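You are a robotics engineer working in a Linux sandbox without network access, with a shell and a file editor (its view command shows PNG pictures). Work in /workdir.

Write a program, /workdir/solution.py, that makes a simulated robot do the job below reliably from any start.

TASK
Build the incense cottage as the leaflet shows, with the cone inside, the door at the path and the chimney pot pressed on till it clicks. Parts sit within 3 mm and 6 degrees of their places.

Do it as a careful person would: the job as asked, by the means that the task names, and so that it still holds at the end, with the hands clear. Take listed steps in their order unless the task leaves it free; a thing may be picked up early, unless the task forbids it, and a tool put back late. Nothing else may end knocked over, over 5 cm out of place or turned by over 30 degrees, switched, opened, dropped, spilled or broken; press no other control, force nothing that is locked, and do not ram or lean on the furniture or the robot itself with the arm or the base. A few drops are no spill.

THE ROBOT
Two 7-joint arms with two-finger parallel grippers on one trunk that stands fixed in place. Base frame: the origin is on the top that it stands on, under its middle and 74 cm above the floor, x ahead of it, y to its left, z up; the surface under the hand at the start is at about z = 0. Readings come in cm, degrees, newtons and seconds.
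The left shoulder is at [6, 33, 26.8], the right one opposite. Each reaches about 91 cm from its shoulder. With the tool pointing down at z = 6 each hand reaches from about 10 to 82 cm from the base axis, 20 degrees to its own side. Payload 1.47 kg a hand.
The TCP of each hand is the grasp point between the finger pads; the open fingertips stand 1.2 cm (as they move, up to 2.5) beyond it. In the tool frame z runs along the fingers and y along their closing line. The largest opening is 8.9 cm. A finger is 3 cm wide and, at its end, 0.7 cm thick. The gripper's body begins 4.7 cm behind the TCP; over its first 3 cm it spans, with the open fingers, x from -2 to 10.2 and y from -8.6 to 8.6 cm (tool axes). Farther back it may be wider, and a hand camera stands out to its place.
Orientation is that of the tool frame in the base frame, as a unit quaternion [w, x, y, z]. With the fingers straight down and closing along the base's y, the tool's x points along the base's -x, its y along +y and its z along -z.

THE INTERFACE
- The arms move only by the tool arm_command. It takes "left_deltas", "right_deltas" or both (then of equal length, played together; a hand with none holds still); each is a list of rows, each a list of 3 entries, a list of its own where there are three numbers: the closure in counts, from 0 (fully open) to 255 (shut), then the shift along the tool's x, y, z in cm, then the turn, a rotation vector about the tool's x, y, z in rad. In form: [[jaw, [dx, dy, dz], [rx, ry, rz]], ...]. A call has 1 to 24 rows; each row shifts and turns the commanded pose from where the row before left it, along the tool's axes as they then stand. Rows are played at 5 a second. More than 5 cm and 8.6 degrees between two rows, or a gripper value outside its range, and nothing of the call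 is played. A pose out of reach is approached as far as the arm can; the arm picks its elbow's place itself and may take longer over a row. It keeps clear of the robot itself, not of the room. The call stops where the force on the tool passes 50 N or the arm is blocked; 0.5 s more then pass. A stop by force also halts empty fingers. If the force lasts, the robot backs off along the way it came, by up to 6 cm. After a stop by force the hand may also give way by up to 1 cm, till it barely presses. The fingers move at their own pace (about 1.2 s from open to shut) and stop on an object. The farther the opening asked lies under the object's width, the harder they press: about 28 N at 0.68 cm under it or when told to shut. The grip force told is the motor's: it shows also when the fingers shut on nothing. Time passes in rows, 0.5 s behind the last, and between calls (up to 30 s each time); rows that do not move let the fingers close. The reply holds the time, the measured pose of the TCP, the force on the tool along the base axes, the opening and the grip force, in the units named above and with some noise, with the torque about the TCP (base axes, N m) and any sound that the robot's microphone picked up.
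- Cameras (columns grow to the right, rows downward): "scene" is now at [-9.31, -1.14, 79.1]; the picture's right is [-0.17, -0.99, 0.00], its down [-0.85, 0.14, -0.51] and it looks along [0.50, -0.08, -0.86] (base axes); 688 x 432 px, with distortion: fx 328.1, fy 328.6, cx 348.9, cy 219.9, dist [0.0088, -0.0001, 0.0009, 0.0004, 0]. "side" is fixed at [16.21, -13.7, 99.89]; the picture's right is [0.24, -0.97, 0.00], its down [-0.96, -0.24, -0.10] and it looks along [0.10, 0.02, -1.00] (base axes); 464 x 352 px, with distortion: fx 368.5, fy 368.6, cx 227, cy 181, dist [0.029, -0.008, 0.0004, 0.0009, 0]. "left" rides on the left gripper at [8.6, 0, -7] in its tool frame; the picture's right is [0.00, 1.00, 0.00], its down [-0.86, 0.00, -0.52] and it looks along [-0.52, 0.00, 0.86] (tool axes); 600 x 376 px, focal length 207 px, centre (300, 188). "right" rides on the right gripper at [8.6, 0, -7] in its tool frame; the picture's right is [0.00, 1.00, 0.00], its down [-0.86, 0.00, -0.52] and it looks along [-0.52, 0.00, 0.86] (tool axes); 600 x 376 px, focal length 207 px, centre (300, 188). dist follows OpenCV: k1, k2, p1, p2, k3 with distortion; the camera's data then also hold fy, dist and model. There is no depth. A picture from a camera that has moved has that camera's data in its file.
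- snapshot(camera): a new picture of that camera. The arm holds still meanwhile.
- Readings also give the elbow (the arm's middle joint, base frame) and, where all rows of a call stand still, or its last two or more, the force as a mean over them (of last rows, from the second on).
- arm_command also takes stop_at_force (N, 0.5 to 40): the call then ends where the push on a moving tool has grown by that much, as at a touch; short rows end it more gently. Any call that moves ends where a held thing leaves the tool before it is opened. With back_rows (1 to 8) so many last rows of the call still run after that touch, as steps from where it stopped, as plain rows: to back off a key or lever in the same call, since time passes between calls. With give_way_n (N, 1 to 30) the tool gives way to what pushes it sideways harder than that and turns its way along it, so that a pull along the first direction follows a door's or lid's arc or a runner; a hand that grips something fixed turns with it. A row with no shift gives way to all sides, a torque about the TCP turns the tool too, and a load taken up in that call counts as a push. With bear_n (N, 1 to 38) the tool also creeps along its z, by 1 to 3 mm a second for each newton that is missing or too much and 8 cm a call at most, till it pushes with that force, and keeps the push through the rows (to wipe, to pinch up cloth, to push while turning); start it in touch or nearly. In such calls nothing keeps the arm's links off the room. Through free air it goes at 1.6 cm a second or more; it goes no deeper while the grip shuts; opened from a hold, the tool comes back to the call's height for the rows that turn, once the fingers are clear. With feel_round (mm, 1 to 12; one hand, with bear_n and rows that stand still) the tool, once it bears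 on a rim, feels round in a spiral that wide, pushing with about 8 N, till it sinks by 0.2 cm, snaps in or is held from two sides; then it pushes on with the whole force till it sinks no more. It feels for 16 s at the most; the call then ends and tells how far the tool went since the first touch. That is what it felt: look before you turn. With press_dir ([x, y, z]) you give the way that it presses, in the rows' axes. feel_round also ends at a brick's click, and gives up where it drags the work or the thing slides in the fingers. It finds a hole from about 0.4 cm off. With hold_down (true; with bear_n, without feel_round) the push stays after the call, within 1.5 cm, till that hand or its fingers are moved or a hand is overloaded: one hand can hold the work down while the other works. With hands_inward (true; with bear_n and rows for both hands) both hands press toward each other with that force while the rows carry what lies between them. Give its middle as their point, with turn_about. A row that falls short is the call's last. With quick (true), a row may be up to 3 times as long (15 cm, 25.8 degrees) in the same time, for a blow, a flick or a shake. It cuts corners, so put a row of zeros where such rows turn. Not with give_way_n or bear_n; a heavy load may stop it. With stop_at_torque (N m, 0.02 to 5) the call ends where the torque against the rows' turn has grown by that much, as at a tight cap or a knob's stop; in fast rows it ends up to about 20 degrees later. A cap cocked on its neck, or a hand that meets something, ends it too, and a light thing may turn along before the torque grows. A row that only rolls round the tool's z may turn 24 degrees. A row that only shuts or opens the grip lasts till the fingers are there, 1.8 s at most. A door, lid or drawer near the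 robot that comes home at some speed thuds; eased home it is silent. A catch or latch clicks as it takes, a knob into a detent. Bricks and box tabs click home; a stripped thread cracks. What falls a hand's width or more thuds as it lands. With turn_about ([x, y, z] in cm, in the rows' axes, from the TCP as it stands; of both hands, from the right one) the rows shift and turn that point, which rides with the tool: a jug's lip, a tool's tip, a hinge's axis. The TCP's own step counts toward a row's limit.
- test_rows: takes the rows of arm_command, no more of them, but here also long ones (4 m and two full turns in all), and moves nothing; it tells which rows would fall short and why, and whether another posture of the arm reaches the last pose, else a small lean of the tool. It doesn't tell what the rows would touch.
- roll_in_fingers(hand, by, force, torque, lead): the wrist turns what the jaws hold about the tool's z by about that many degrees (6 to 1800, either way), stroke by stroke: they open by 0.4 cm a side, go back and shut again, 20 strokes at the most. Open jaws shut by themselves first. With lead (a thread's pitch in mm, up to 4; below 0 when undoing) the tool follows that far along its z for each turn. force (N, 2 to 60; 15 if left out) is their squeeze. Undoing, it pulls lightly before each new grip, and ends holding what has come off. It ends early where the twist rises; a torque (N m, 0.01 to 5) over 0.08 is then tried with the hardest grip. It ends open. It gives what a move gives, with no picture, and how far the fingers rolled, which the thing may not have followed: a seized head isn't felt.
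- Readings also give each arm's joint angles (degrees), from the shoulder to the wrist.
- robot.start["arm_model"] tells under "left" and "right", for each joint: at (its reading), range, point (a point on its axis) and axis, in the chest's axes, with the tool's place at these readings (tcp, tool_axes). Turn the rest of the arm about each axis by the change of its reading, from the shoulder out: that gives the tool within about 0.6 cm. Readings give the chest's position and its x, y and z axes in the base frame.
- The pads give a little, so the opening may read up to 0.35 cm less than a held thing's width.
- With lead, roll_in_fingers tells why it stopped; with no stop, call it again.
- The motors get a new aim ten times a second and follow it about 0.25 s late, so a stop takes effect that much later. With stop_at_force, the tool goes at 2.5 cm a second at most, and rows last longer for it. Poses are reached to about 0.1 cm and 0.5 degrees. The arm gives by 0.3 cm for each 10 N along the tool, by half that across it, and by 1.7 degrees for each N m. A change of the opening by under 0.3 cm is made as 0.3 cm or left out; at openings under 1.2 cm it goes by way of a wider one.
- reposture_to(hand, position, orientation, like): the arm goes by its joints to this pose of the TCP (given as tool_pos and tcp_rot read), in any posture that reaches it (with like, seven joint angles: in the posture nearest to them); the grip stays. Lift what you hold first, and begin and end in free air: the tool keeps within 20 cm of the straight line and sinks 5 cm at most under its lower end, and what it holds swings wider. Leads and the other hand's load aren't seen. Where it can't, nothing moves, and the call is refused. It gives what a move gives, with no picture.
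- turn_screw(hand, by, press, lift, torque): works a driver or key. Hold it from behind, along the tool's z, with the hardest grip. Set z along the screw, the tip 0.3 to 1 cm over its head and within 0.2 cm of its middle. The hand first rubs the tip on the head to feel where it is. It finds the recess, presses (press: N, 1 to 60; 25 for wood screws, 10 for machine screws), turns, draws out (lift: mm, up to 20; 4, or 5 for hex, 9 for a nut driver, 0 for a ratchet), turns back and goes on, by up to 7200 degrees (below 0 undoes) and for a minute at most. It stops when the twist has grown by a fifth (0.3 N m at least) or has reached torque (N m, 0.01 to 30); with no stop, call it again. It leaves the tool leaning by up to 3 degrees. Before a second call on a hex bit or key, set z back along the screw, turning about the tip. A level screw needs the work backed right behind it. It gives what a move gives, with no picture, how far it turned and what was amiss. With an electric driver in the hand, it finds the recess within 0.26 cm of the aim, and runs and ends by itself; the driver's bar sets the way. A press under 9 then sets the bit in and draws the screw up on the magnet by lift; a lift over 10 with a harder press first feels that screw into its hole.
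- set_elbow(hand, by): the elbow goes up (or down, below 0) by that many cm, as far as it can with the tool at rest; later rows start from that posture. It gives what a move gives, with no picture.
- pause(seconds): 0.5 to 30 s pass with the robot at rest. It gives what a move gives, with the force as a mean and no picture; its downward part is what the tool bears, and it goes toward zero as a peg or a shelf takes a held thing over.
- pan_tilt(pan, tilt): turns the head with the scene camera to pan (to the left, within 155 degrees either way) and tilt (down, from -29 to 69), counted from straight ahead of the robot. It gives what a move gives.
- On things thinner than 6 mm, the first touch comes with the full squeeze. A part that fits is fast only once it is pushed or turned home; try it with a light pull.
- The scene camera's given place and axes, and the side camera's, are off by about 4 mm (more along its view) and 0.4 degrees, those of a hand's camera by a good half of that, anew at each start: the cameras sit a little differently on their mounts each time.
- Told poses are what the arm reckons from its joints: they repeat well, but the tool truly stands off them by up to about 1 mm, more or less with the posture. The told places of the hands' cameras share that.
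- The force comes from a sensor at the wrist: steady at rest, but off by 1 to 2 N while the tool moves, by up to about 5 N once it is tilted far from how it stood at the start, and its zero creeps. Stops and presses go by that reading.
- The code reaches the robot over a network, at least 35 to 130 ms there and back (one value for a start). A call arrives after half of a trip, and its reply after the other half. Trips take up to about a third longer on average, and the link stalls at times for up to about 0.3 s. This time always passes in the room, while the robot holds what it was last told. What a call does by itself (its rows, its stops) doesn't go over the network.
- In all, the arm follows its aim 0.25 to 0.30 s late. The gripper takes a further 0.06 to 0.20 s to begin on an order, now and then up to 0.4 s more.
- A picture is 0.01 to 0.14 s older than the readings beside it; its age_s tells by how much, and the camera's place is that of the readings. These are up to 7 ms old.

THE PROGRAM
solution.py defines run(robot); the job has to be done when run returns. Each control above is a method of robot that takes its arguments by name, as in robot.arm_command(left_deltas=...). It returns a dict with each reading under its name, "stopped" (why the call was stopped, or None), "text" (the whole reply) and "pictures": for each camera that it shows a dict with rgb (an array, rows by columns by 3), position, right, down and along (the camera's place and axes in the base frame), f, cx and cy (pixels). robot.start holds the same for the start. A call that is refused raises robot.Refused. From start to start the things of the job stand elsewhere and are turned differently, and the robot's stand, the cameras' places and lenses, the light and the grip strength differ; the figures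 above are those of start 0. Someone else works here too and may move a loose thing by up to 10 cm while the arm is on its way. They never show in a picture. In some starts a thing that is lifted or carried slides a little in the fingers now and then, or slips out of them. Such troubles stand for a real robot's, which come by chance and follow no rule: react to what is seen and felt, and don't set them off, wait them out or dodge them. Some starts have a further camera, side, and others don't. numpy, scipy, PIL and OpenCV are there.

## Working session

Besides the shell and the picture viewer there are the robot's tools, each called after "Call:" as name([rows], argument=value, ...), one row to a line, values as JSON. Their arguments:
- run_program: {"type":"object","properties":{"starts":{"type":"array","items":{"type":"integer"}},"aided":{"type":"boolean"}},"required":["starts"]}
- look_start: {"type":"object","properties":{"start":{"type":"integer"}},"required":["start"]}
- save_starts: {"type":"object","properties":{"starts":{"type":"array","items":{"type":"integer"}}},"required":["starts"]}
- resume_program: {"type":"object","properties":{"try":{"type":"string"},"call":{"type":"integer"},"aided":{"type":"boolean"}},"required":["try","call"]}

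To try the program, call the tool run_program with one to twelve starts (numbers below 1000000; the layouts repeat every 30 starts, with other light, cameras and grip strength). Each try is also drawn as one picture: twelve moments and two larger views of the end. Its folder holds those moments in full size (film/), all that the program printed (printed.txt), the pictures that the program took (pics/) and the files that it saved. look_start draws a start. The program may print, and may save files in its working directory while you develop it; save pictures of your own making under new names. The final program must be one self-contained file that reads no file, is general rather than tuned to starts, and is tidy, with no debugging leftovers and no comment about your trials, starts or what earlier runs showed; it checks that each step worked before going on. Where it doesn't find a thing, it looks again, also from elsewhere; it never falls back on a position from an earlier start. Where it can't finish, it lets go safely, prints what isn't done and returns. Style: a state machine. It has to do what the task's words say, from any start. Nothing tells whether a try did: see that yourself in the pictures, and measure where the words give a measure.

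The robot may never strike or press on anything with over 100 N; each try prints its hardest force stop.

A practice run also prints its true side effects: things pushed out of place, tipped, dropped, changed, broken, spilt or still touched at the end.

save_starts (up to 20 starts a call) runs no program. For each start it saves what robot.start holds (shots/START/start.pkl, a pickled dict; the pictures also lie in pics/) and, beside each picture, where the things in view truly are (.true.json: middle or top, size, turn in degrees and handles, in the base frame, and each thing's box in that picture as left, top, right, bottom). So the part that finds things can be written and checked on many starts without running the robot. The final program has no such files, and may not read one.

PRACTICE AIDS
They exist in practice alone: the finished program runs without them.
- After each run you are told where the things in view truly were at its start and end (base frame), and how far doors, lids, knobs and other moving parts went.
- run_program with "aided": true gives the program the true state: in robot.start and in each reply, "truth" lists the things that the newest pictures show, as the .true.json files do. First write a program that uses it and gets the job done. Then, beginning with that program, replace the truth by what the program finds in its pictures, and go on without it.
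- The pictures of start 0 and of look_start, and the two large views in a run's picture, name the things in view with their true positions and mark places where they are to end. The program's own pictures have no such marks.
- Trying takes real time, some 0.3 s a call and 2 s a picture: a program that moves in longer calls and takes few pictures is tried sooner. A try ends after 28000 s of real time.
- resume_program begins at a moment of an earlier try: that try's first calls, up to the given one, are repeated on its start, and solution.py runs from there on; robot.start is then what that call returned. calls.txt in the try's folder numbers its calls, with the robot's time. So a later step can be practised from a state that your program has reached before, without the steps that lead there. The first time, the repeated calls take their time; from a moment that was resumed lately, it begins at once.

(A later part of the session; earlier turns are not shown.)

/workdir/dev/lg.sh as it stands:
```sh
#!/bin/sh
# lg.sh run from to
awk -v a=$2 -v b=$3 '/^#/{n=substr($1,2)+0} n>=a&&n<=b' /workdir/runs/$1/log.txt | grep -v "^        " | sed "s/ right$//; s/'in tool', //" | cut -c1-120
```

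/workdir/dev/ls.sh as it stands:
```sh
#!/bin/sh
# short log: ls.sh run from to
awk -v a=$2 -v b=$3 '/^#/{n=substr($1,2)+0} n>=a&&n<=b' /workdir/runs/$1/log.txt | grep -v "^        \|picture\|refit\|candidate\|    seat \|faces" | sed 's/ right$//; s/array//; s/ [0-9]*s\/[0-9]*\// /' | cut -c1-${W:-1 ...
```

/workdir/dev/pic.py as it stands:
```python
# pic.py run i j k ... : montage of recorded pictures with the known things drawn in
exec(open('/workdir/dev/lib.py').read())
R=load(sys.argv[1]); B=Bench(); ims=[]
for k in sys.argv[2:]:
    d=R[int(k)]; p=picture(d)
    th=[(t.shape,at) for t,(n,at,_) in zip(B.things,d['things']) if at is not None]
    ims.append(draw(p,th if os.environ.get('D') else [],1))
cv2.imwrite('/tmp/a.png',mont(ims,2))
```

Call:
run_program(starts=[66,67,68,69], aided=true)

```text
start 66: the program ran to its end; ended at 591 s after 343 calls; force stops 0; side effects: none; picture: runs/043_start66/film.png
truly, at the start (base frame, cm): cottage base middle [29.0, -12.0, 1.2], turned -90.0 degrees; door wall middle [27.8, 13.4, 4.9], turned -124.0 degrees; two-window wall middle [32.1, 10.4, 4.9], turned -124.0 degrees; end wall middle [31.6, -32.8, 4.9], turned -83.0 degrees; end wall middle [36.7, -32.2, 4.9], turned -83.0 degrees; tall fir middle [36.4, 7.5, 6.0], turned -124.0 degrees; short fir middle [26.4, -33.5, 4.5], turned -83.0 degrees; burner cup middle [7.7, -20.2, 1.1], turned 150.0 degrees; incense cone middle [13.6, -3.5, 1.7], turned 84.0 degrees; cottage roof middle [45.5, -8.0, 3.6], turned -90.0 degrees; chimney pot middle [46.6, -25.7, 1.3], turned -1.0 degrees; cottage leaflet middle [59.9, -12.0, 13.3], turned -90.0 degrees; mould divider middle [35.4, -53.5, 4.7], turned -90.0 degrees; mould divider middle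 [30.8, -53.5, 4.7], turned -90.0 degrees; mould divider middle [26.2, -53.5, 4.7], turned -90.0 degrees; divider rack middle [28.5, -53.5, 1.0], turned -90.0 degrees
truly, at the end (base frame, cm): cottage base middle [29.1, -12.0, 1.2], turned -90.0 degrees; door wall middle [26.9, -8.7, 5.3], turned -90.0 degrees; two-window wall middle [34.0, -8.7, 5.3], turned 90.0 degrees; end wall middle [30.5, -13.5, 5.3], turned 0.0 degrees; end wall middle [30.5, -4.0, 5.3], turned -180.0 degrees; tall fir middle [36.4, 7.5, 6.0], turned -124.0 degrees; short fir middle [26.4, -33.5, 4.5], turned -83.0 degrees; burner cup middle [30.5, -8.8, 2.6], turned 10.0 degrees; incense cone middle [30.5, -8.7, 4.7], turned -56.0 degrees; cottage roof middle [30.6, -8.6, 12.0], turned 90.0 degrees; chimney pot middle [30.6, -8.6, 15.9], turned 64.0 degrees; vanity slab middle [31.0, 49.0, 1.0], turned -90.0 degrees; wall rack middle [32.1, 10.4, 1.0], turned -124.0 degrees; cottage leaflet middle [59.9, -12.0, 13.3], turned -90.0 degrees; panel rack middle [31.6, -32.8, 1.0], turned -83.0 degrees; cotton jar middle [32.0, 32.5, 2.5], turned -90.0 degrees
Not done: the chimney pot did not click. Not in place: short fir, tall fir.
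28:FELT [0.07 0.25 1.15]; 29:settle two-windo; thud; 64:lost roof; 64:LOST roof [41.73 -7.63 17.55]; 65:survey roof; 67:examine roof; thud; 81:lost chimney p; 81:LOST chimney pot [ 35.9  -12.25  20.14]; 82:survey chimney p; 91:UNSEATED chimney pot 0.55 0.75 0.34 6.0; 93:examine chimney p | cpu 53 real 611

start 67: the program ran to its end; ended at 1187 s after 678 calls; force stops 0; side effects: none; picture: runs/043_start67/film.png
truly, at the start (base frame, cm): cottage base middle [36.0, -12.0, 1.2], turned -90.0 degrees; door wall middle [33.2, 6.8, 4.9], turned -68.0 degrees; two-window wall middle [38.0, 8.8, 4.9], turned -68.0 degrees; end wall middle [37.5, -31.8, 4.9], turned -103.0 degrees; end wall middle [42.6, -32.9, 4.9], turned -103.0 degrees; tall fir middle [42.8, 10.8, 6.0], turned -68.0 degrees; short fir middle [32.4, -30.6, 4.5], turned -103.0 degrees; burner cup middle [18.1, -29.4, 1.1], turned 53.0 degrees; incense cone middle [18.6, -16.3, 1.7], turned 137.0 degrees; cottage roof middle [50.5, -8.0, 3.6], turned -90.0 degrees; chimney pot middle [51.2, -25.8, 1.3], turned -76.0 degrees; mould divider middle [40.4, -53.5, 4.7], turned -90.0 degrees; mould divider middle [35.8, -53.5, 4.7], turned -90.0 degrees; mould divider middle [31.2, -53.5, 4.7], turned -90.0 degrees; cottage leaflet middle [64.9, -12.0, 13.3], turned -90.0 degrees; mould divider middle [26.6, -53.5, 4.7], turned -90.0 degrees
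truly, at the end (base frame, cm): cottage base middle [36.0, -12.0, 1.2], turned -90.0 degrees; door wall middle [33.9, -8.7, 5.3], turned 90.0 degrees; two-window wall middle [41.2, -8.7, 5.3], turned 90.0 degrees; end wall middle [37.4, -4.0, 5.3], turned 180.0 degrees; end wall middle [37.4, -13.5, 5.3], turned 0.0 degrees; tall fir middle [42.8, 10.8, 6.0], turned -68.0 degrees; short fir middle [33.5, -19.6, 4.9], turned -91.0 degrees; burner cup middle [37.3, -8.8, 2.6], turned -111.0 degrees; cottage roof middle [38.0, -9.2, 12.3], turned 92.0 degrees; chimney pot middle [38.0, -8.9, 16.2], turned -45.0 degrees; wall rack middle [38.0, 8.8, 1.0], turned -68.0 degrees; cottage leaflet middle [64.9, -12.0, 13.3], turned -90.0 degrees; vanity slab middle [36.0, 49.0, 1.0], turned -90.0 degrees; panel rack middle [37.5, -31.8, 1.0], turned -103.0 degrees
Not done: the chimney pot did not click. Not in place: tall fir.
10:FELT [-0.18  0.08  0.08]; 12:UNSEATED burner cup 0.73 0.86 0.16 5.5; 14:examine burner cu; 48:FELT [ 0.08  0.03 -0.02]; 57:FELT [ 0.04 -0.03  0.01]; 65:lost roof; 65:LOST roof [40.96 -8.36 17.67]; 66:survey roof; 66:UNSEATED two-window wall 0.52 0.7 1.24 4.7; 68:examine two-windo; 68:UNSEATED two-window wall 0.43 0.45 0.55 3.2; 71:TAKE FAILED None 0.40751935968749337; 72:survey two-windo; 74:examine two-windo; 76:examine roof; thud; 90:lost chimney p; 90:LOST chimney pot [ 49.07 -21.96  20.21]; 91:survey chimney p; 93:examine chimney p; 96:TAKE FAILED stopped in row 9 (right hand): t; 97:survey chimney p; 97:UNTWIST [44.0, -22.1, -7.2, 121.8, -2.9, 80.; 99:examine chimney p; 102:TAKE FAILED stopped in row 8 (right hand): t; 103:survey chimney p; 103:UNTWIST [32.4, -21.9, 2.3, 121.8, 0.7, 80.1,; 105:examine chimney p; 114:survey chimney p; 116:examine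 chimney p; 124:UNTWIST [43.9, -22. | cpu 160 real 1119

start 68: the program ran to its end; ended at 1242 s after 683 calls; force stops 0; side effects: none; picture: runs/043_start68/film.png
truly, at the start (base frame, cm): cottage base middle [30.5, -12.8, 1.2], turned 80.0 degrees; door wall middle [22.7, 10.6, 4.9], turned -104.0 degrees; two-window wall middle [27.8, 9.4, 4.9], turned -104.0 degrees; end wall middle [32.0, -33.8, 4.9], turned -86.0 degrees; end wall middle [37.2, -33.5, 4.9], turned -86.0 degrees; tall fir middle [32.9, 8.1, 6.0], turned -104.0 degrees; short fir middle [26.8, -34.2, 4.5], turned -86.0 degrees; burner cup middle [50.8, 6.7, 1.1], turned -164.0 degrees; incense cone middle [14.3, -13.3, 1.7], turned 155.0 degrees; cottage roof middle [50.0, -8.5, 3.6], turned -94.0 degrees; chimney pot middle [43.9, -20.4, 1.3], turned -163.0 degrees; mould divider middle [40.4, -53.5, 4.7], turned -90.0 degrees; mould divider middle [35.8, -53.5, 4.7], turned -90.0 degrees; mould divider middle [31.2, -53.5, 4.7], turned -90.0 degrees; divider rack middle [33.5, -53.5, 1.0], turned -90.0 degrees; mould divider middle [26.6, -53.5, 4.7], turned -90.0 degrees
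truly, at the end (base frame, cm): cottage base middle [30.5, -12.8, 1.2], turned 80.0 degrees; door wall middle [32.1, -16.3, 5.3], turned -100.0 degrees; two-window wall middle [25.0, -15.1, 5.3], turned -100.0 degrees; end wall middle [27.8, -20.4, 5.3], turned -10.0 degrees; end wall middle [29.4, -11.0, 5.3], turned -11.0 degrees; tall fir middle [27.8, -5.4, 6.4], turned 79.0 degrees; short fir middle [34.4, -5.8, 4.9], turned -101.0 degrees; burner cup middle [28.6, -15.7, 2.6], turned -171.0 degrees; incense cone middle [28.6, -15.7, 4.7], turned 155.0 degrees; cottage roof middle [28.6, -15.9, 12.0], turned 79.0 degrees; chimney pot middle [28.6, -15.9, 15.9], turned -98.0 degrees; panel rack middle [32.0, -33.8, 1.0], turned -86.0 degrees; vanity slab middle [36.0, 49.0, 1.0], turned -90.0 degrees; cottage leaflet middle [64.9, -12.0, 13.3], turned -90.0 degrees; wall rack middle [27.8, 9.7, 1.0], turned -105.0 degrees
28:FELT [ 0.1  -0.02 -0.02]; 39:SET elbow [-7.69, -47.09, 49.09]; 46:FELT [0.03 0.11 0.02]; 55:FELT [ 0.14 -0.04  0.01]; 63:lost roof; 63:LOST roof [ 36.32 -12.13  17.63]; 64:survey roof; 64:UNTWIST [-107.2, 26.5, 150.1, 121.8, -12.7, ; 64:UNSEATED door wall 0.78 0.9 0.5 8.1; 66:examine door wall; 68:examine roof; 75:settle roof; 76:retry roof; 79:settle roof; 80:retry roof; 83:settle roof; 84:retry roof; 87:settle roof; 88:retry roof; 91:settle roof; 92:retry roof; 95:settle roof; 96:retry roof; thud; 106:lost chimney p; 106:LOST chimney pot [ 41.45 -18.89  20.07]; 107:survey chimney p; 109:examine chimney p; 119:examine chimney p; 127:UNTWIST [45.6, -22.4, -8.6, 121.9, -3.3, 80.; snap; thud; 144:lost short fir; 144:LOST short fir [ 35.47 -12.01  17.26]; 145:survey short fir; 145:UNSEATED chimney pot 0.71 0.87 0.64 3.0; 147:examine chimney p; 149:examine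 short fir; 155:FELT [-0.12 -0.22 | cpu 136 real 1082

start 69: the program ran to its end; ended at 952 s after 521 calls; force stops 0; side effects: none; picture: runs/043_start69/film.png
truly, at the start (base frame, cm): cottage base middle [34.2, -10.8, 1.2], turned -92.0 degrees; door wall middle [26.6, 12.5, 4.9], turned -93.0 degrees; two-window wall middle [31.8, 12.2, 4.9], turned -93.0 degrees; end wall middle [27.6, -32.3, 4.9], turned -82.0 degrees; end wall middle [32.8, -31.5, 4.9], turned -82.0 degrees; tall fir middle [37.0, 11.8, 6.0], turned -93.0 degrees; short fir middle [22.5, -33.0, 4.5], turned -82.0 degrees; burner cup middle [20.2, -16.2, 1.1], turned 56.0 degrees; incense cone middle [15.4, -25.7, 1.7], turned -166.0 degrees; cottage roof middle [49.3, -11.2, 3.6], turned -103.0 degrees; chimney pot middle [49.1, -21.6, 1.3], turned -33.0 degrees; mould divider middle [40.4, -53.5, 4.7], turned -90.0 degrees; mould divider middle [35.8, -53.5, 4.7], turned -90.0 degrees; mould divider middle [31.2, -53.5, 4.7], turned -90.0 degrees; mould divider middle [26.6, -53.5, 4.7], turned -90.0 degrees; cottage leaflet middle [64.9, -12.0, 13.3], turned -90.0 degrees
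truly, at the end (base frame, cm): cottage base middle [34.2, -10.7, 1.2], turned -92.0 degrees; door wall middle [32.2, -7.5, 5.3], turned -92.0 degrees; two-window wall middle [39.3, -7.7, 5.3], turned 88.0 degrees; end wall middle [35.5, -12.4, 5.3], turned -1.0 degrees; end wall middle [35.9, -2.8, 5.3], turned 179.0 degrees; tall fir middle [37.0, 11.8, 6.0], turned -93.0 degrees; short fir middle [45.7, -31.3, 0.5], turned 99.0 degrees; burner cup middle [35.8, -7.6, 2.6], turned 56.0 degrees; incense cone middle [35.7, -7.5, 4.7], turned -176.0 degrees; cottage roof middle [35.9, -7.5, 12.0], turned -92.0 degrees; chimney pot middle [35.9, -7.5, 15.9], turned 33.0 degrees; panel rack middle [27.6, -32.3, 1.0], turned -82.0 degrees; mould divider middle [40.4, -53.5, 4.7], turned -90.0 degrees; mould divider middle [35.8, -53.5, 4.7], turned -90.0 degrees; cottage leaflet middle [65.2, -12.1, 13.3], turned -90.0 degrees; vanity slab middle [36.0, 49.0, 1.0], turned -90.0 degrees
Not done: the short fir does not go in. Not in place: short fir, tall fir.
46:FELT [0.12 0.01 0.06]; 55:FELT [ 0.2  -0.23  0.15]; 63:lost roof; 63:LOST roof [ 47.33 -10.31  17.63]; 64:survey roof; 66:examine roof; thud; 80:lost chimney p; 80:LOST chimney pot [ 46.37 -17.34  20.02]; 81:survey chimney p; 81:UNTWIST [31.3, -21.6, 3.0, 121.5, 1.2, 80.4,; 83:examine chimney p; 92:survey chimney p; 94:examine chimney p; 102:UNTWIST [-110.0, 25.7, 152.2, 121.9, -11.7, ; 106:TAKE FAILED None None; 107:survey chimney p; snap; 124:lost short fir; 124:LOST short fir [ 28.98 -25.8   10.26]; 125:survey short fir; 127:examine short fir; 133:FELT [0.31 0.41 0.8 ]; 134:settle short fir; 135:retry short fir; 137:FELT [0.06 0.11 0.74]; 138:settle short fir; 139:retry short fir; 141:FELT [0.16 0.03 0.6 ]; 142:settle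 short fir; 143:retry short fir; 145:FELT [ 0.41 -0.09 -1.19]; 146:settle short fir; 147:retry short fir; 150:settle short fir; 151:retry short fir; 154:settle short f | cpu 99 real 876
```

```bash
cd /workdir; W=150 dev/ls.sh 043_start66 80 100 | cut -c1-520; dev/lg.sh 043_start66 82 93 | grep picture | cut -c1-90
```

```text
#80 49 carry chimney pot | heard thud
#81 49 lost chimney pot | LOST chimney pot [ 35.9  -12.25  20.14]
#82 49 survey chimney pot
#84 51 plan chimney pot | option 0.5 roof [30. -9. 15.]  tilts 0 0 rolls 141.0 125.0
#85 51 approach chimney pot
#86 51 take chimney pot | gripped 2.21 [0.2, -0.5, -0.3] [-0.055  0.041  0.001]
#87 51 carry chimney pot
#88 52 align chimney pot | in hand 0.75 [-0.01 -0.06 -1.47] [ 0. -0.  0.]
#89 52 insert chimney pot | insert short [-0.01 -0.   -0.21] []
#91 52 verify chimney pot | UNSEATED chimney pot 0.55 0.75 0.34 6.0
#93 53 examine chimney pot
#95 53 press chimney pot | press [ 0.03  0.03 -0.23] [-1.6 -1.1  4.8] [] | press [ 0.03  0.02 -0.23] [-1.6 -0.5  8.1] [] | press [ 0.04  0.03 -0.23] [-2.6 -1.9 12.4] [] | press [ 0.12  0.07 -0.24] [-3.  -3.  16.7] [] | press [ 0.12  0.06 -0.24] [-3.3 -2.3 20. ] [] | press [ 0.07  0.07 -0.25] [-3.  -4.1 23.5] [] | press [ 0.07  0.06 -0.26] [-3.9 -3.2 27.2] [] | press [ 0.06  0.04 -0.25] [-3.2 -4.7 30.6] [] | press [ 0.06  0.04 -0.25] [-4.3 -3.8 34.2] [] | press [ 0.07  0.04 -0.26] [-6.1 -5.1 38.7] [] | press [ 0.06 
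#97 53 press chimney pot | press [ 0.02  0.05 -0.22] [-1.5 -1.2  4.9] [] | press [ 0.02  0.06 -0.22] [-1.2 -3.1  8.9] [] | press [ 0.02  0.05 -0.23] [-2.2 -2.1 12.4] [] | press [ 0.03  0.06 -0.23] [-3.9 -3.6 16.8] [] | press [ 0.04  0.07 -0.23] [-3.3 -5.  20.5] [] | press [ 0.05  0.08 -0.23] [-5.  -6.4 25.1] [] | press [ 0.07  0.11 -0.24] [-6.2 -5.6 28.7] [] | press [ 0.11  0.12 -0.24] [-4.3 -6.  33. ] [] | press [ 0.11  0.13 -0.24] [-4.1 -6.2 34.9] [] | press [ 0.08  0.12 -0.24] [-3.  -5.4 37.8] [] | press [ 0.07 
#99 53 press chimney pot | press [ 0.07  0.02 -0.23] [-1.7 -1.   4.7] [] | press [ 0.06  0.03 -0.23] [-1.  -2.9  8.6] [] | press [ 0.06  0.03 -0.24] [-2.4 -2.  12.3] [] | press [ 0.08  0.03 -0.24] [-4.1 -3.3 16.8] [] | press [ 0.07  0.04 -0.24] [-3.6 -4.9 20.6] [] | press [ 0.08  0.05 -0.24] [-5.3 -6.3 24.9] [] | press [ 0.16  0.04 -0.22] [-4.6 -5.1 28. ] [] | press [ 0.17  0.06 -0.22] [-3.6 -6.9 31.4] [] | press [ 0.15  0.07 -0.23] [-2.4 -8.6 34.7] [] | press [ 0.14  0.07 -0.23] [-4.2 -8.4 40.5] []
#100 53 finish chimney pot
    picture 55 ([41.6, -12.6, 1.3], 52.0, 180, [1.51, 0.57, 31.71])
    picture 56 ([41.6, -12.6, 1.3], 52.0, 180, [-7.75, -24.76, 31.8])
    picture 57 ([41.6, -12.6, 1.3], 52.0, 180, [-7.21, 20.65, 31.81])
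    picture 58 ([41.6, -12.6, 1.3], 52.0, 180, [0.07, -0.0, 8.65])
    picture 59 ([41.6, -12.6, 1.3], 52.0, 180, [0.07, -0.01, 1.65])
    picture 60 ([30.5, -8.7, 16.9], 65.0, 180, [-0.02, -0.02, 3.19])
    picture 61 ([30.5, -8.7, 15.9], 64.0, 180, [0.0, -0.1, 7.56])
    picture 62 ([30.5, -8.7, 15.9], 64.0, 180, [3.02, 0.06, 11.19])
    picture 63 ([30.5, -8.7, 15.9], 64.0, 180, [3.13, -0.01, 11.86])
    picture 64 ([30.5, -8.7, 15.9], 64.0, 180, [3.13, -0.13, 11.9])
    picture 65 ([30.5, -8.7, 15.9], 64.0, 180, [2.88, -0.14, 11.9])
    picture 66 ([30.5, -8.7, 15.9], 64.0, 180, [2.88, 0.04, 11.82])
```

```bash
cd /workdir && W=110 dev/ls.sh 043_start67 65 175 | sed 's/| press .*snap.*/| press..snap/; s/| press \[.*/| press../; s/chimney pot/pot/g; s/two-window wall/2w/g' | cut -c1-330
```

```text
#65 23 lost roof | LOST roof [40.96 -8.36 17.67]
#66 23 survey roof | UNSEATED 2w 0.52 0.7 1.24 4.7 | fallen roof 0.86 (([47.4, -8.9,  4.8]), 20)
#68 38 examine 2w | UNSEATED 2w 0.43 0.45 0.55 3.2 | fallen 2w 0.67 (([39. , -8.9,  5.4]), 5)
#69 44 plan 2w | option 10.5 rack [33.  7.  2.] makeshift tilts 22 22 rolls 247.0 47.0
#70 45 approach 2w
#71 45 take 2w | gripped 1.2 [9.0, -0.5, 1.2] [ 0.026 -0.077  0.005] | TAKE FAILED None 0.40751935968749337
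#72 45 survey 2w
#74 48 examine 2w
#76 49 examine roof | fallen roof 0.89 (([47.5, -8.9,  4.7]), 20)
#77 57 plan roof | option 1.4 base [37. -9.  8.]  tilts 20 0 rolls 64.0 142.0
#78 58 approach roof
#79 58 take roof | gripped 2.6 [4.0, 0.2, 0.9] [-0.019 -0.075  0.   ]
#80 58 carry roof
#81 58 align roof | in hand 0.89 [0.04 0.07 0.  ] [ 0.4 -0.   0.1]
#82 59 insert roof | insert short [-0.07  0.04 -0.12] []
#84 59 verify roof
#86 60 plan pot | option 0.3 roof [37. -9. 15.]  tilts 0 0 rolls 48.0 212.0
#87 60 approach pot
#88 60 take pot | gripped 2.32 [-0.5, 0.2, 0.3] [-0.074 -0.012  0.061]
#89 60 carry pot | heard thud
#90 60 lost pot | LOST pot [ 49.07 -21.96  20.21]
#91 60 survey pot | fallen pot 0.68 (([ 45.5, -24.1,   1.4]), 29)
#93 68 examine pot | fallen pot 0.91 (([ 45.5, -24.6,   1.2]), 180)
#94 72 plan pot | option 13.8 table [ 48. -23.   1.] makeshift tilts 30 62 rolls 216.0 67.0
#95 85 approach pot
#96 85 take pot | TAKE FAILED stopped in row 9 (right hand): the force on the tool changed by as much as was asked; the comm
#97 85 survey pot | UNTWIST [44.0, -22.1, -7.2, 121.8, -2.9, 80.5, 18.0] | fallen pot 0.57 (([ 45.3, -24.9,   1.2]), 158)
#99 90 examine pot | fallen pot 0.88 (([ 45.5, -24.6,   1.2]), 179)
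#100 94 plan pot | option 14.9 table [ 51. -22.   1.] makeshift tilts 45 44 rolls 33.0 99.0
#101 107 approach pot
#102 107 take pot | TAKE FAILED stopped in row 8 (right hand): the force on the tool changed by as much as was asked; the comm
#103 107 survey pot | UNTWIST [32.4, -21.9, 2.3, 121.8, 0.7, 80.1, 14.3] | fallen pot 0.54 (([ 45.3, -24.9,   1.3]), 25)
#105 114 examine pot | fallen pot 0.85 (([ 45.5, -24.5,   1.2]), 178)
#106 118 plan pot | option 16.3 table [ 48. -23.   1.] makeshift tilts 30 63 rolls 124.0 67.0
#107 130 approach pot
#108 130 take pot | gripped 2.21 [0.7, -1.5, 1.4] [-0.045  0.022 -0.046]
#109 130 carry pot
#110 131 align pot | in hand 0.61 [ 0.   -0.01 -0.04] [-0.  0. -0.]
#111 131 insert pot | insert short [-0.01 -0.03  0.79] []
#113 131 verify pot
#114 131 survey pot | fallen pot 0.55 (([ 47. , -24.1,   1.3]), 98)
#116 136 examine pot | fallen pot 0.6 (([ 46.9, -24. ,   1.1]), 85)
#117 140 plan pot | option 9.5 table [ 51. -21.   0.] makeshift tilts 44 41 rolls 269.0 94.0
#118 143 approach pot
#119 143 take pot | gripped 2.35 [-2.6, -1.8, 3.3] [-0.01   0.02   0.012]
#120 144 carry pot
#121 144 align pot | in hand 0.82 [ 0.   -0.03 -0.06] [ 0. -0. -0.]
#122 144 insert pot | insert short [ 0.02 -0.06  0.08] []
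#124 144 verify pot | UNTWIST [43.9, -22.1, -7.1, 121.8, -2.9, 80.2, 18.0]
#126 144 plan pot | option 0.3 roof [37. -9. 15.]  tilts 0 0 rolls 255.0 232.0
#127 144 approach pot
#128 144 take pot | gripped 2.35 [-0.8, -0.7, -0.2] [-0.027 -0.034  0.094]
#129 144 carry pot
#130 144 align pot | in hand 0.89 [ 0.01 -0.    0.01] [-0. -0.  0.]
#131 144 insert pot | insert short [-0.05  0.02 -0.07] []
#133 144 verify pot
#135 145 press pot | press..snap
#137 145 plan short fir | option 0.0 base [ 33. -20.   2.]  tilts 0 0 rolls 73.0 64.0
#138 145 approach short fir
#139 145 take short fir | gripped 0.87 [-0.7, 0.2, -0.6] [-0.002  0.038  0.009]
#140 145 carry short fir
#141 145 lost short fir | LOST short fir [ 33.34 -26.38   9.89]
#142 145 survey short fir | fallen short fir 0.57 (([ 33.3, -25.9,   6.1]), 6)
#144 150 examine short fir | fallen short fir 0.77 (([ 33.2, -26.3,   5.3]), 1)
#145 153 plan short fir | option 0.0 base [ 33. -20.   3.]  tilts 1 0 rolls 70.0 64.0
#146 154 approach short fir
#147 154 take short fir | gripped 0.92 [0.1, -0.3, -0.6] [-0.006  0.032  0.082]
#148 154 carry short fir
#149 154 align short fir | in hand 0.87 [-0.   -0.06 -0.01] [-0.1  0.   0.1]
#150 154 insert short fir | insert short [-0.02 -0.01 -0.05] []
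#152 154 verify short fir | UNSEATED pot 0.35 0.7 0.25 6.9
#154 155 examine pot | UNSEATED pot 0.77 0.93 0.32 2.7 | fallen pot 0.91 (([37.3, -8.9, 15.8]), 4)
#155 157 plan pot | option 0.1 roof [37. -9. 15.]  tilts 4 0 rolls 234.0 232.0
#156 157 approach pot
#157 157 take pot | gripped 2.35 [1.1, -0.2, -0.4] [ 0.057 -0.001 -0.02 ]
#158 157 carry pot
#159 157 align pot | in hand 0.83 [ 0.   -0.08  0.03] [-0.1  0.  -0. ]
#160 157 insert pot | insert short [-0.04 -0.05  0.24] []
#162 157 verify pot | UNSEATED roof 0.5 0.9 0.72 4.3
#164 159 examine roof
#166 160 press pot | press..
#168 160 press pot | press..
#170 160 press pot | press..
#171 160 finish pot
```

```bash
cd /workdir && dev/lg.sh 043_start67 162 164 | cut -c1-100; dev/lg.sh 043_start67 152 154 | grep -v picture| cut -c1-100;  dev/lg.sh 043_start67 95 96 | cut -c1-100;  dev/lg.sh 043_start67 101 102 | cut -c1-100; D=1 python3 dev/pic.py 043_start67 $(dev/lg.sh 043_start67 95 101 | grep -A1 approach | grep picture | awk '{print $2}')
```

```text
#162 1088s/987/157 verify chimney pot
    picture 137 ([37.7, -9.1, 16.3], -45.0, 4, [-0.02, 0.47, 6.11])
    picture 138 ([37.7, -9.1, 16.3], -45.0, 4, [3.16, -0.08, 10.82])
    refit base 0.96 [-0.02  0.    0.05] 0.0
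    seat short fir 0.66 0.72 0.54 12.7
    UNSEATED roof 0.5 0.9 0.72 4.3
    seat outer end wall 0.88 0.92 0.18 0.4
    seat chimney pot 0.93 0.93 0.11 3.7
#163 1092s/991/159 choose chimney pot
#164 1092s/991/159 examine roof
    picture 139 ([37.7, -9.4, 12.4], 92.0, 4, [2.88, -0.12, 11.88])
    picture 140 ([37.7, -9.4, 12.4], 92.0, 4, [3.14, -0.1, 11.85])
    picture 141 ([37.7, -9.4, 12.4], 92.0, 4, [3.06, 0.16, 11.92])
    picture 142 ([37.7, -9.4, 12.4], 92.0, 4, [2.95, 0.12, 11.93])
    refit base 0.99 [-0.04  0.   -0.06] 0.0
    seat roof 0.84 0.9 0.75 3.5
#152 1044s/945/154 verify short fir
    refit base 0.92 [-0.05  0.01  0.05] 0.1
    UNSEATED chimney pot 0.35 0.7 0.25 6.9
    seat roof 0.8 0.78 0.19 0.2
    seat short fir 0.84 0.86 0.03 0.9
#153 1047s/948/155 choose short fir
#154 1047s/948/155 examine chimney pot
    refit base 0.99 [-0.09 -0.01  0.06] 0.1
    UNSEATED chimney pot 0.77 0.93 0.32 2.7
    fallen chimney pot 0.91 (array([37.3, -8.9, 15.8]), 4)
#95 594s/587/85 approach chimney pot
    picture 78 ([45.6, -24.5, 1.3], -55.0, 180, [3.18, 0.05, 8.29])
    refit chimney pot 0.89 [ 0.01 -0.    0.01] 2.2
#96 618s/591/85 take chimney pot
    TAKE FAILED stopped in row 9 (right hand): the force on the tool changed by as much as was asked
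#101 669s/652/107 approach chimney pot
    picture 86 ([45.6, -24.5, 1.3], -55.0, 180, [-4.99, 0.01, 7.2])
    refit chimney pot 0.87 [-0.    0.    0.03] 5.9
#102 697s/659/107 take chimney pot
    TAKE FAILED stopped in row 8 (right hand): the force on the tool changed by as much as was asked
```

View /tmp/a.png

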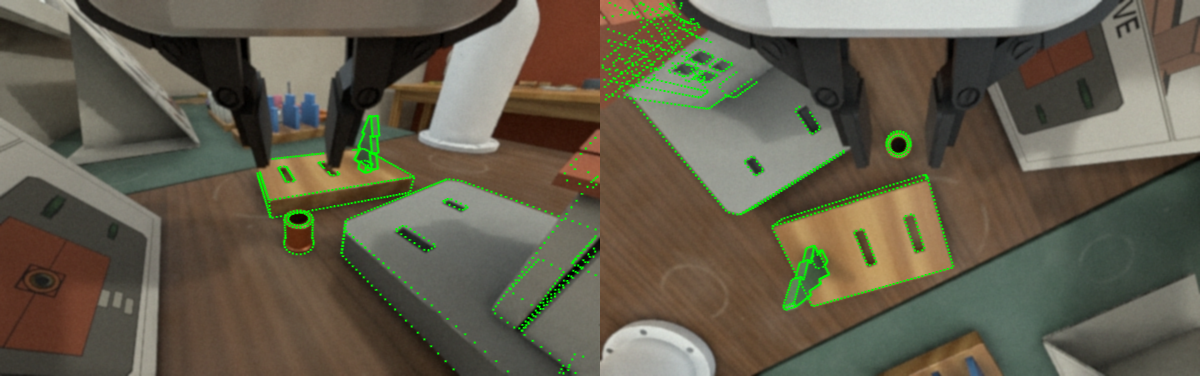

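```bash
cd /workdir && F='s/| press .*snap.*/| press..snap/; s/| press \[.*/| press../; s/chimney pot/pot/g; s/two-window wall/2w/g; s/short fir/sf/g'; W=110 dev/ls.sh 043_start68 63 104 | sed "$F" | grep -v "carry [a-z]*$\|approach [a-z]*$\|retry [a-z]*$" | cut -c1-230; echo; W=110 dev/ls.sh 043_start69 102 170 | sed "$F" | grep -v "carry [a-z]*$\|approach [a-z]*$\|retry [a-z]*$" | cut -c1-230
```

```text
#63 23 lost roof | LOST roof [ 36.32 -12.13  17.63]
#64 23 survey roof | UNTWIST [-107.2, 26.5, 150.1, 121.8, -12.7, 81.5, 27.7] | UNSEATED door wall 0.78 0.9 0.5 8.1 | fallen roof 0.89 (([ 41.6, -14. ,   4.9]), 19)
#66 36 examine door wall
#68 37 examine roof | fallen roof 0.92 (([ 41.5, -14. ,   5. ]), 19)
#69 47 plan roof | option 0.9 base [ 29. -16.   8.]  tilts 6 15 rolls 161.0 232.0
#71 47 take roof | gripped 2.6 [-0.1, 0.8, 0.3] [0.062 0.057 0.003]
#73 48 align roof | in hand 0.9 [ 0.02 -0.08 -0.08] [ 0.2 -0.  -0.5]
#74 48 insert roof | insert short [ 0.03 -0.04  0.56] []
#75 48 settle roof | over seat 0.94 [0.02 0.   0.59]
#77 48 align roof | in hand 0.94 [ 0.03 -0.07 -0.08] [ 0.2 -0.  -0.5]
#78 49 insert roof | insert short [-0.01  0.02  0.56] []
#79 49 settle roof | over seat 0.95 [-0.02  0.01  0.58]
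#81 49 align roof | in hand 0.92 [ 0.03 -0.06 -0.1 ] [ 0.2 -0.  -0.6]
#82 50 insert roof | insert short [0.   0.05 0.54] []
#83 50 settle roof | over seat 0.94 [0.14 0.01 0.59]
#85 50 align roof | in hand 0.93 [ 0.01 -0.09 -0.08] [ 0.1 -0.  -0.5]
#86 51 insert roof | insert short [-0.04  0.04  0.57] []
#87 51 settle roof | over seat 0.92 [-0.17  0.02  0.58]
#89 51 align roof | in hand 0.91 [-0.   -0.11 -0.09] [ 0.1 -0.  -0.4]
#90 52 insert roof | insert short [-0.03  0.05  0.55] []
#91 52 settle roof | over seat 0.91 [-0.05  0.27  0.59]
#93 52 align roof | in hand 0.93 [ 0.03 -0.08 -0.07] [ 0.2 -0.  -0.5]
#94 52 insert roof | insert short [0.01 0.04 0.6 ] []
#95 52 settle roof | over seat 0.93 [ 0.01 -0.15  0.57]
#97 53 align roof | in hand 0.93 [ 0.   -0.07 -0.06] [ 0.1 -0.  -0.5]
#98 53 insert roof | insert short [-0.04 -0.01 -0.1 ] []
#100 53 verify roof
#102 54 plan pot | option 0.0 roof [ 29. -16.  15.]  tilts 0 0 rolls 61.0 62.0
#104 54 take pot | gripped 2.4 [0.1, 0.8, -0.1] [ 0.013  0.046 -0.003]

#102 74 verify pot | UNTWIST [-110.0, 25.7, 152.2, 121.9, -11.7, 81.2, 26.5]
#104 74 plan pot | option 0.2 roof [36. -8. 15.]  tilts 0 0 rolls 49.0 48.0
#106 74 take pot | TAKE FAILED None None
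#107 74 survey pot
#109 76 plan pot | option 0.0 roof [36. -8. 15.]  tilts 0 0 rolls 240.0 228.0
#111 76 take pot | gripped 2.39 [0.5, -0.1, -0.5] [ 0.019 -0.058 -0.067]
#113 76 align pot | in hand 0.94 [-0.01  0.07 -0.03] [ 0. -0. -0.]
#114 77 insert pot | insert short [-0.01  0.04  0.  ] []
#116 77 verify pot
#118 77 press pot | press..snap
#120 77 plan sf | option 9.3 base [ 32. -18.   2.]  tilts 30 30 rolls 312.0 264.0
#122 78 take sf | gripped 0.92 [0.0, 0.1, -0.7] [-0.017  0.022  0.034]
#124 78 lost sf | LOST sf [ 28.98 -25.8   10.26]
#125 78 survey sf | fallen sf 0.85 (([ 31.7, -22.5,   1.7]), 68)
#127 86 examine sf | fallen sf 0.9 (([ 31.8, -22.5,   2.1]), 63)
#128 95 plan sf | option 5.0 rack [ 33. -32.   2.] makeshift tilts 17 54 rolls 47.0 183.0
#130 96 take sf | gripped 2.07 [0.6, 0.1, -0.4] [-0.015 -0.008  0.014]
#132 96 align sf | in hand 0.82 [-0.    0.   -0.06] [ 0.4 -0.  -0. ]
#133 96 insert sf | insert short [-0.06  0.05  0.93] [] | FELT [0.31 0.41 0.8 ]
#134 96 settle sf | over seat 0.8 [0.3  0.15 0.99]
#136 96 align sf | in hand 0.78 [-0.   -0.02  0.1 ] [-0.9 -0.  -0. ]
#137 97 insert sf | insert short [-0.02  0.02  0.93] [] | FELT [0.06 0.11 0.74]
#138 97 settle sf | over seat 0.91 [0.44 0.02 1.01]
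#140 97 align sf | in hand 0.77 [ 0.   -0.03  0.28] [-0.2 -0.  -0.1]
#141 97 insert sf | insert short [-0.05 -0.02  0.94] [] | FELT [0.16 0.03 0.6 ]
#142 97 settle sf | over seat 0.29 [0.2  0.1  0.61]
#144 97 align sf | in hand 0.37 [-0.24 -0.01  0.3 ] [ 0.2 -4.   0. ]
#145 97 insert sf | insert short [-0.02 -0.03  0.71] [] | FELT [ 0.41 -0.09 -1.19]
#146 97 settle sf | over seat 0.09 [-0.24 -0.13  0.43]
#148 97 align sf | in hand -0.0 [-0.   -0.11  0.05] [ 0.1 -0.  -0.2]
#149 97 insert sf | insert short [-0.11  0.05 -1.34] []
#150 98 settle sf | over seat 0.08 [0.11 0.01 0.62]
#152 98 align sf | in hand -0.0 [ 0.   -0.1   0.16] [-0.1  0.  -0.1]
#153 98 insert sf | insert short [-0.12  0.05 -1.2 ] []
#154 98 settle sf | over seat 0.17 [-0.25  0.06 -0.02]
#156 98 align sf | in hand 0.01 [0.   0.07 0.18] [-0.1 -0.   0.1]
#157 98 insert sf | insert short [-0.05  0.02 -1.17] []
#158 98 settle sf | over seat 0.13 [-0.32  0.04  0.01]
#160 98 align sf | in hand -0.01 [ 0.   -0.13  0.16] [-0.3 -0.  -0.2]
#161 98 insert sf | insert short [-0.09  0.02 -1.21] []
#162 98 settle sf | over seat 0.2 [-0.26  0.14 -0.05]
#164 99 finish sf
```

```bash
cd /workdir && dev/lg.sh 043_start69 130 142 | grep -v "^#" | cut -c1-100; dev/lg.sh 043_start69 106 106 | cut -c1-100;  dev/lg.sh 043_start68 73 75 | cut -c1-100; dev/lg.sh 043_start68 97 100 | cut -c1-100; D=1 python3 dev/pic.py 043_start69 $(dev/lg.sh 043_start69 132 134 | grep picture | awk '{print $2}')
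```

```text
    picture 98 ([31.6, -22.6, 2.1], -27.0, 62, [-0.05, 0.1, 3.16])
    refit short fir 0.88 [0.01 0.   0.02] 0.2
    gripped 2.07 [0.6, 0.1, -0.4] [-0.015 -0.008  0.014]
    picture 99 ([32.9, -31.7, 6.6], 99.0, 1, [-0.19, -0.03, 3.17])
    refit rack 0.85 [-0.41  0.07  0.  ] 0.4
    in hand 0.82 [-0.    0.   -0.06] [ 0.4 -0.  -0. ]
    insert short [-0.06  0.05  0.93] []
    FELT [0.31 0.41 0.8 ]
    picture 100 ([32.2, -31.8, 5.3], 95.0, 2, [-0.26, -0.13, 3.07])
    over seat 0.8 [0.3  0.15 0.99]
    picture 101 ([32.3, -31.5, 6.6], 98.0, 3, [-0.35, -0.09, 3.05])
    refit rack 0.87 [-0.11 -0.01  0.  ] 0.5
    in hand 0.78 [-0.   -0.02  0.1 ] [-0.9 -0.  -0. ]
    insert short [-0.02  0.02  0.93] []
    FELT [0.06 0.11 0.74]
    picture 102 ([32.2, -31.6, 5.3], 97.0, 4, [-0.51, -0.06, 3.04])
    over seat 0.91 [0.44 0.02 1.01]
    picture 103 ([32.2, -31.5, 6.6], 101.0, 3, [-0.49, -0.08, 3.07])
    refit rack 0.88 [0.09 0.01 0.  ] 0.4
    in hand 0.77 [ 0.   -0.03  0.28] [-0.2 -0.  -0.1]
    insert short [-0.05 -0.02  0.94] []
    FELT [0.16 0.03 0.6 ]
    picture 104 ([31.8, -31.8, 5.3], 100.0, 17, [-0.93, -0.07, 3.06])
    over seat 0.29 [0.2  0.1  0.61]
#106 622s/573/74 take chimney pot
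    picture 79 ([48.2, -10.5, 1.3], 33.0, 0, [-4.88, 5.09, 1.7])
    refit chimney pot 0.36 [ 0.    0.01 -0.02] 0.2
    TAKE FAILED None None
#73 417s/387/48 align roof
    picture 53 ([28.6, -15.7, 14.3], 79.0, 1, [-1.02, 0.02, 3.52])
    refit base 1.0 [-0.05 -0.03  0.  ] 0.0
    in hand 0.9 [ 0.02 -0.08 -0.08] [ 0.2 -0.  -0.5]
#74 417s/388/48 insert roof
    insert short [ 0.03 -0.04  0.56] []
#75 423s/394/48 settle roof
    picture 54 ([28.6, -15.7, 12.7], 79.0, 0, [-1.0, -0.02, 3.52])
    over seat 0.94 [0.02 0.   0.59]
#97 475s/457/53 align roof
    picture 65 ([28.6, -15.7, 14.3], 79.0, 0, [-0.96, 0.01, 3.55])
    refit base 1.0 [ 0.01 -0.    0.02] 0.1
    in hand 0.93 [ 0.   -0.07 -0.06] [ 0.1 -0.  -0.5]
#98 475s/458/53 insert roof
    insert short [-0.04 -0.01 -0.1 ] []
#99 483s/466/53 release roof
#100 486s/468/53 verify roof
    picture 66 ([28.5, -15.9, 12.0], 79.0, 0, [-2.26, 0.06, 8.51])
    picture 67 ([28.5, -15.9, 12.0], 79.0, 0, [2.77, 0.19, 11.06])
    refit base 1.0 [ 0.03 -0.   -0.02] 0.0
    seat roof 0.94 0.93 0.23 0.0
```

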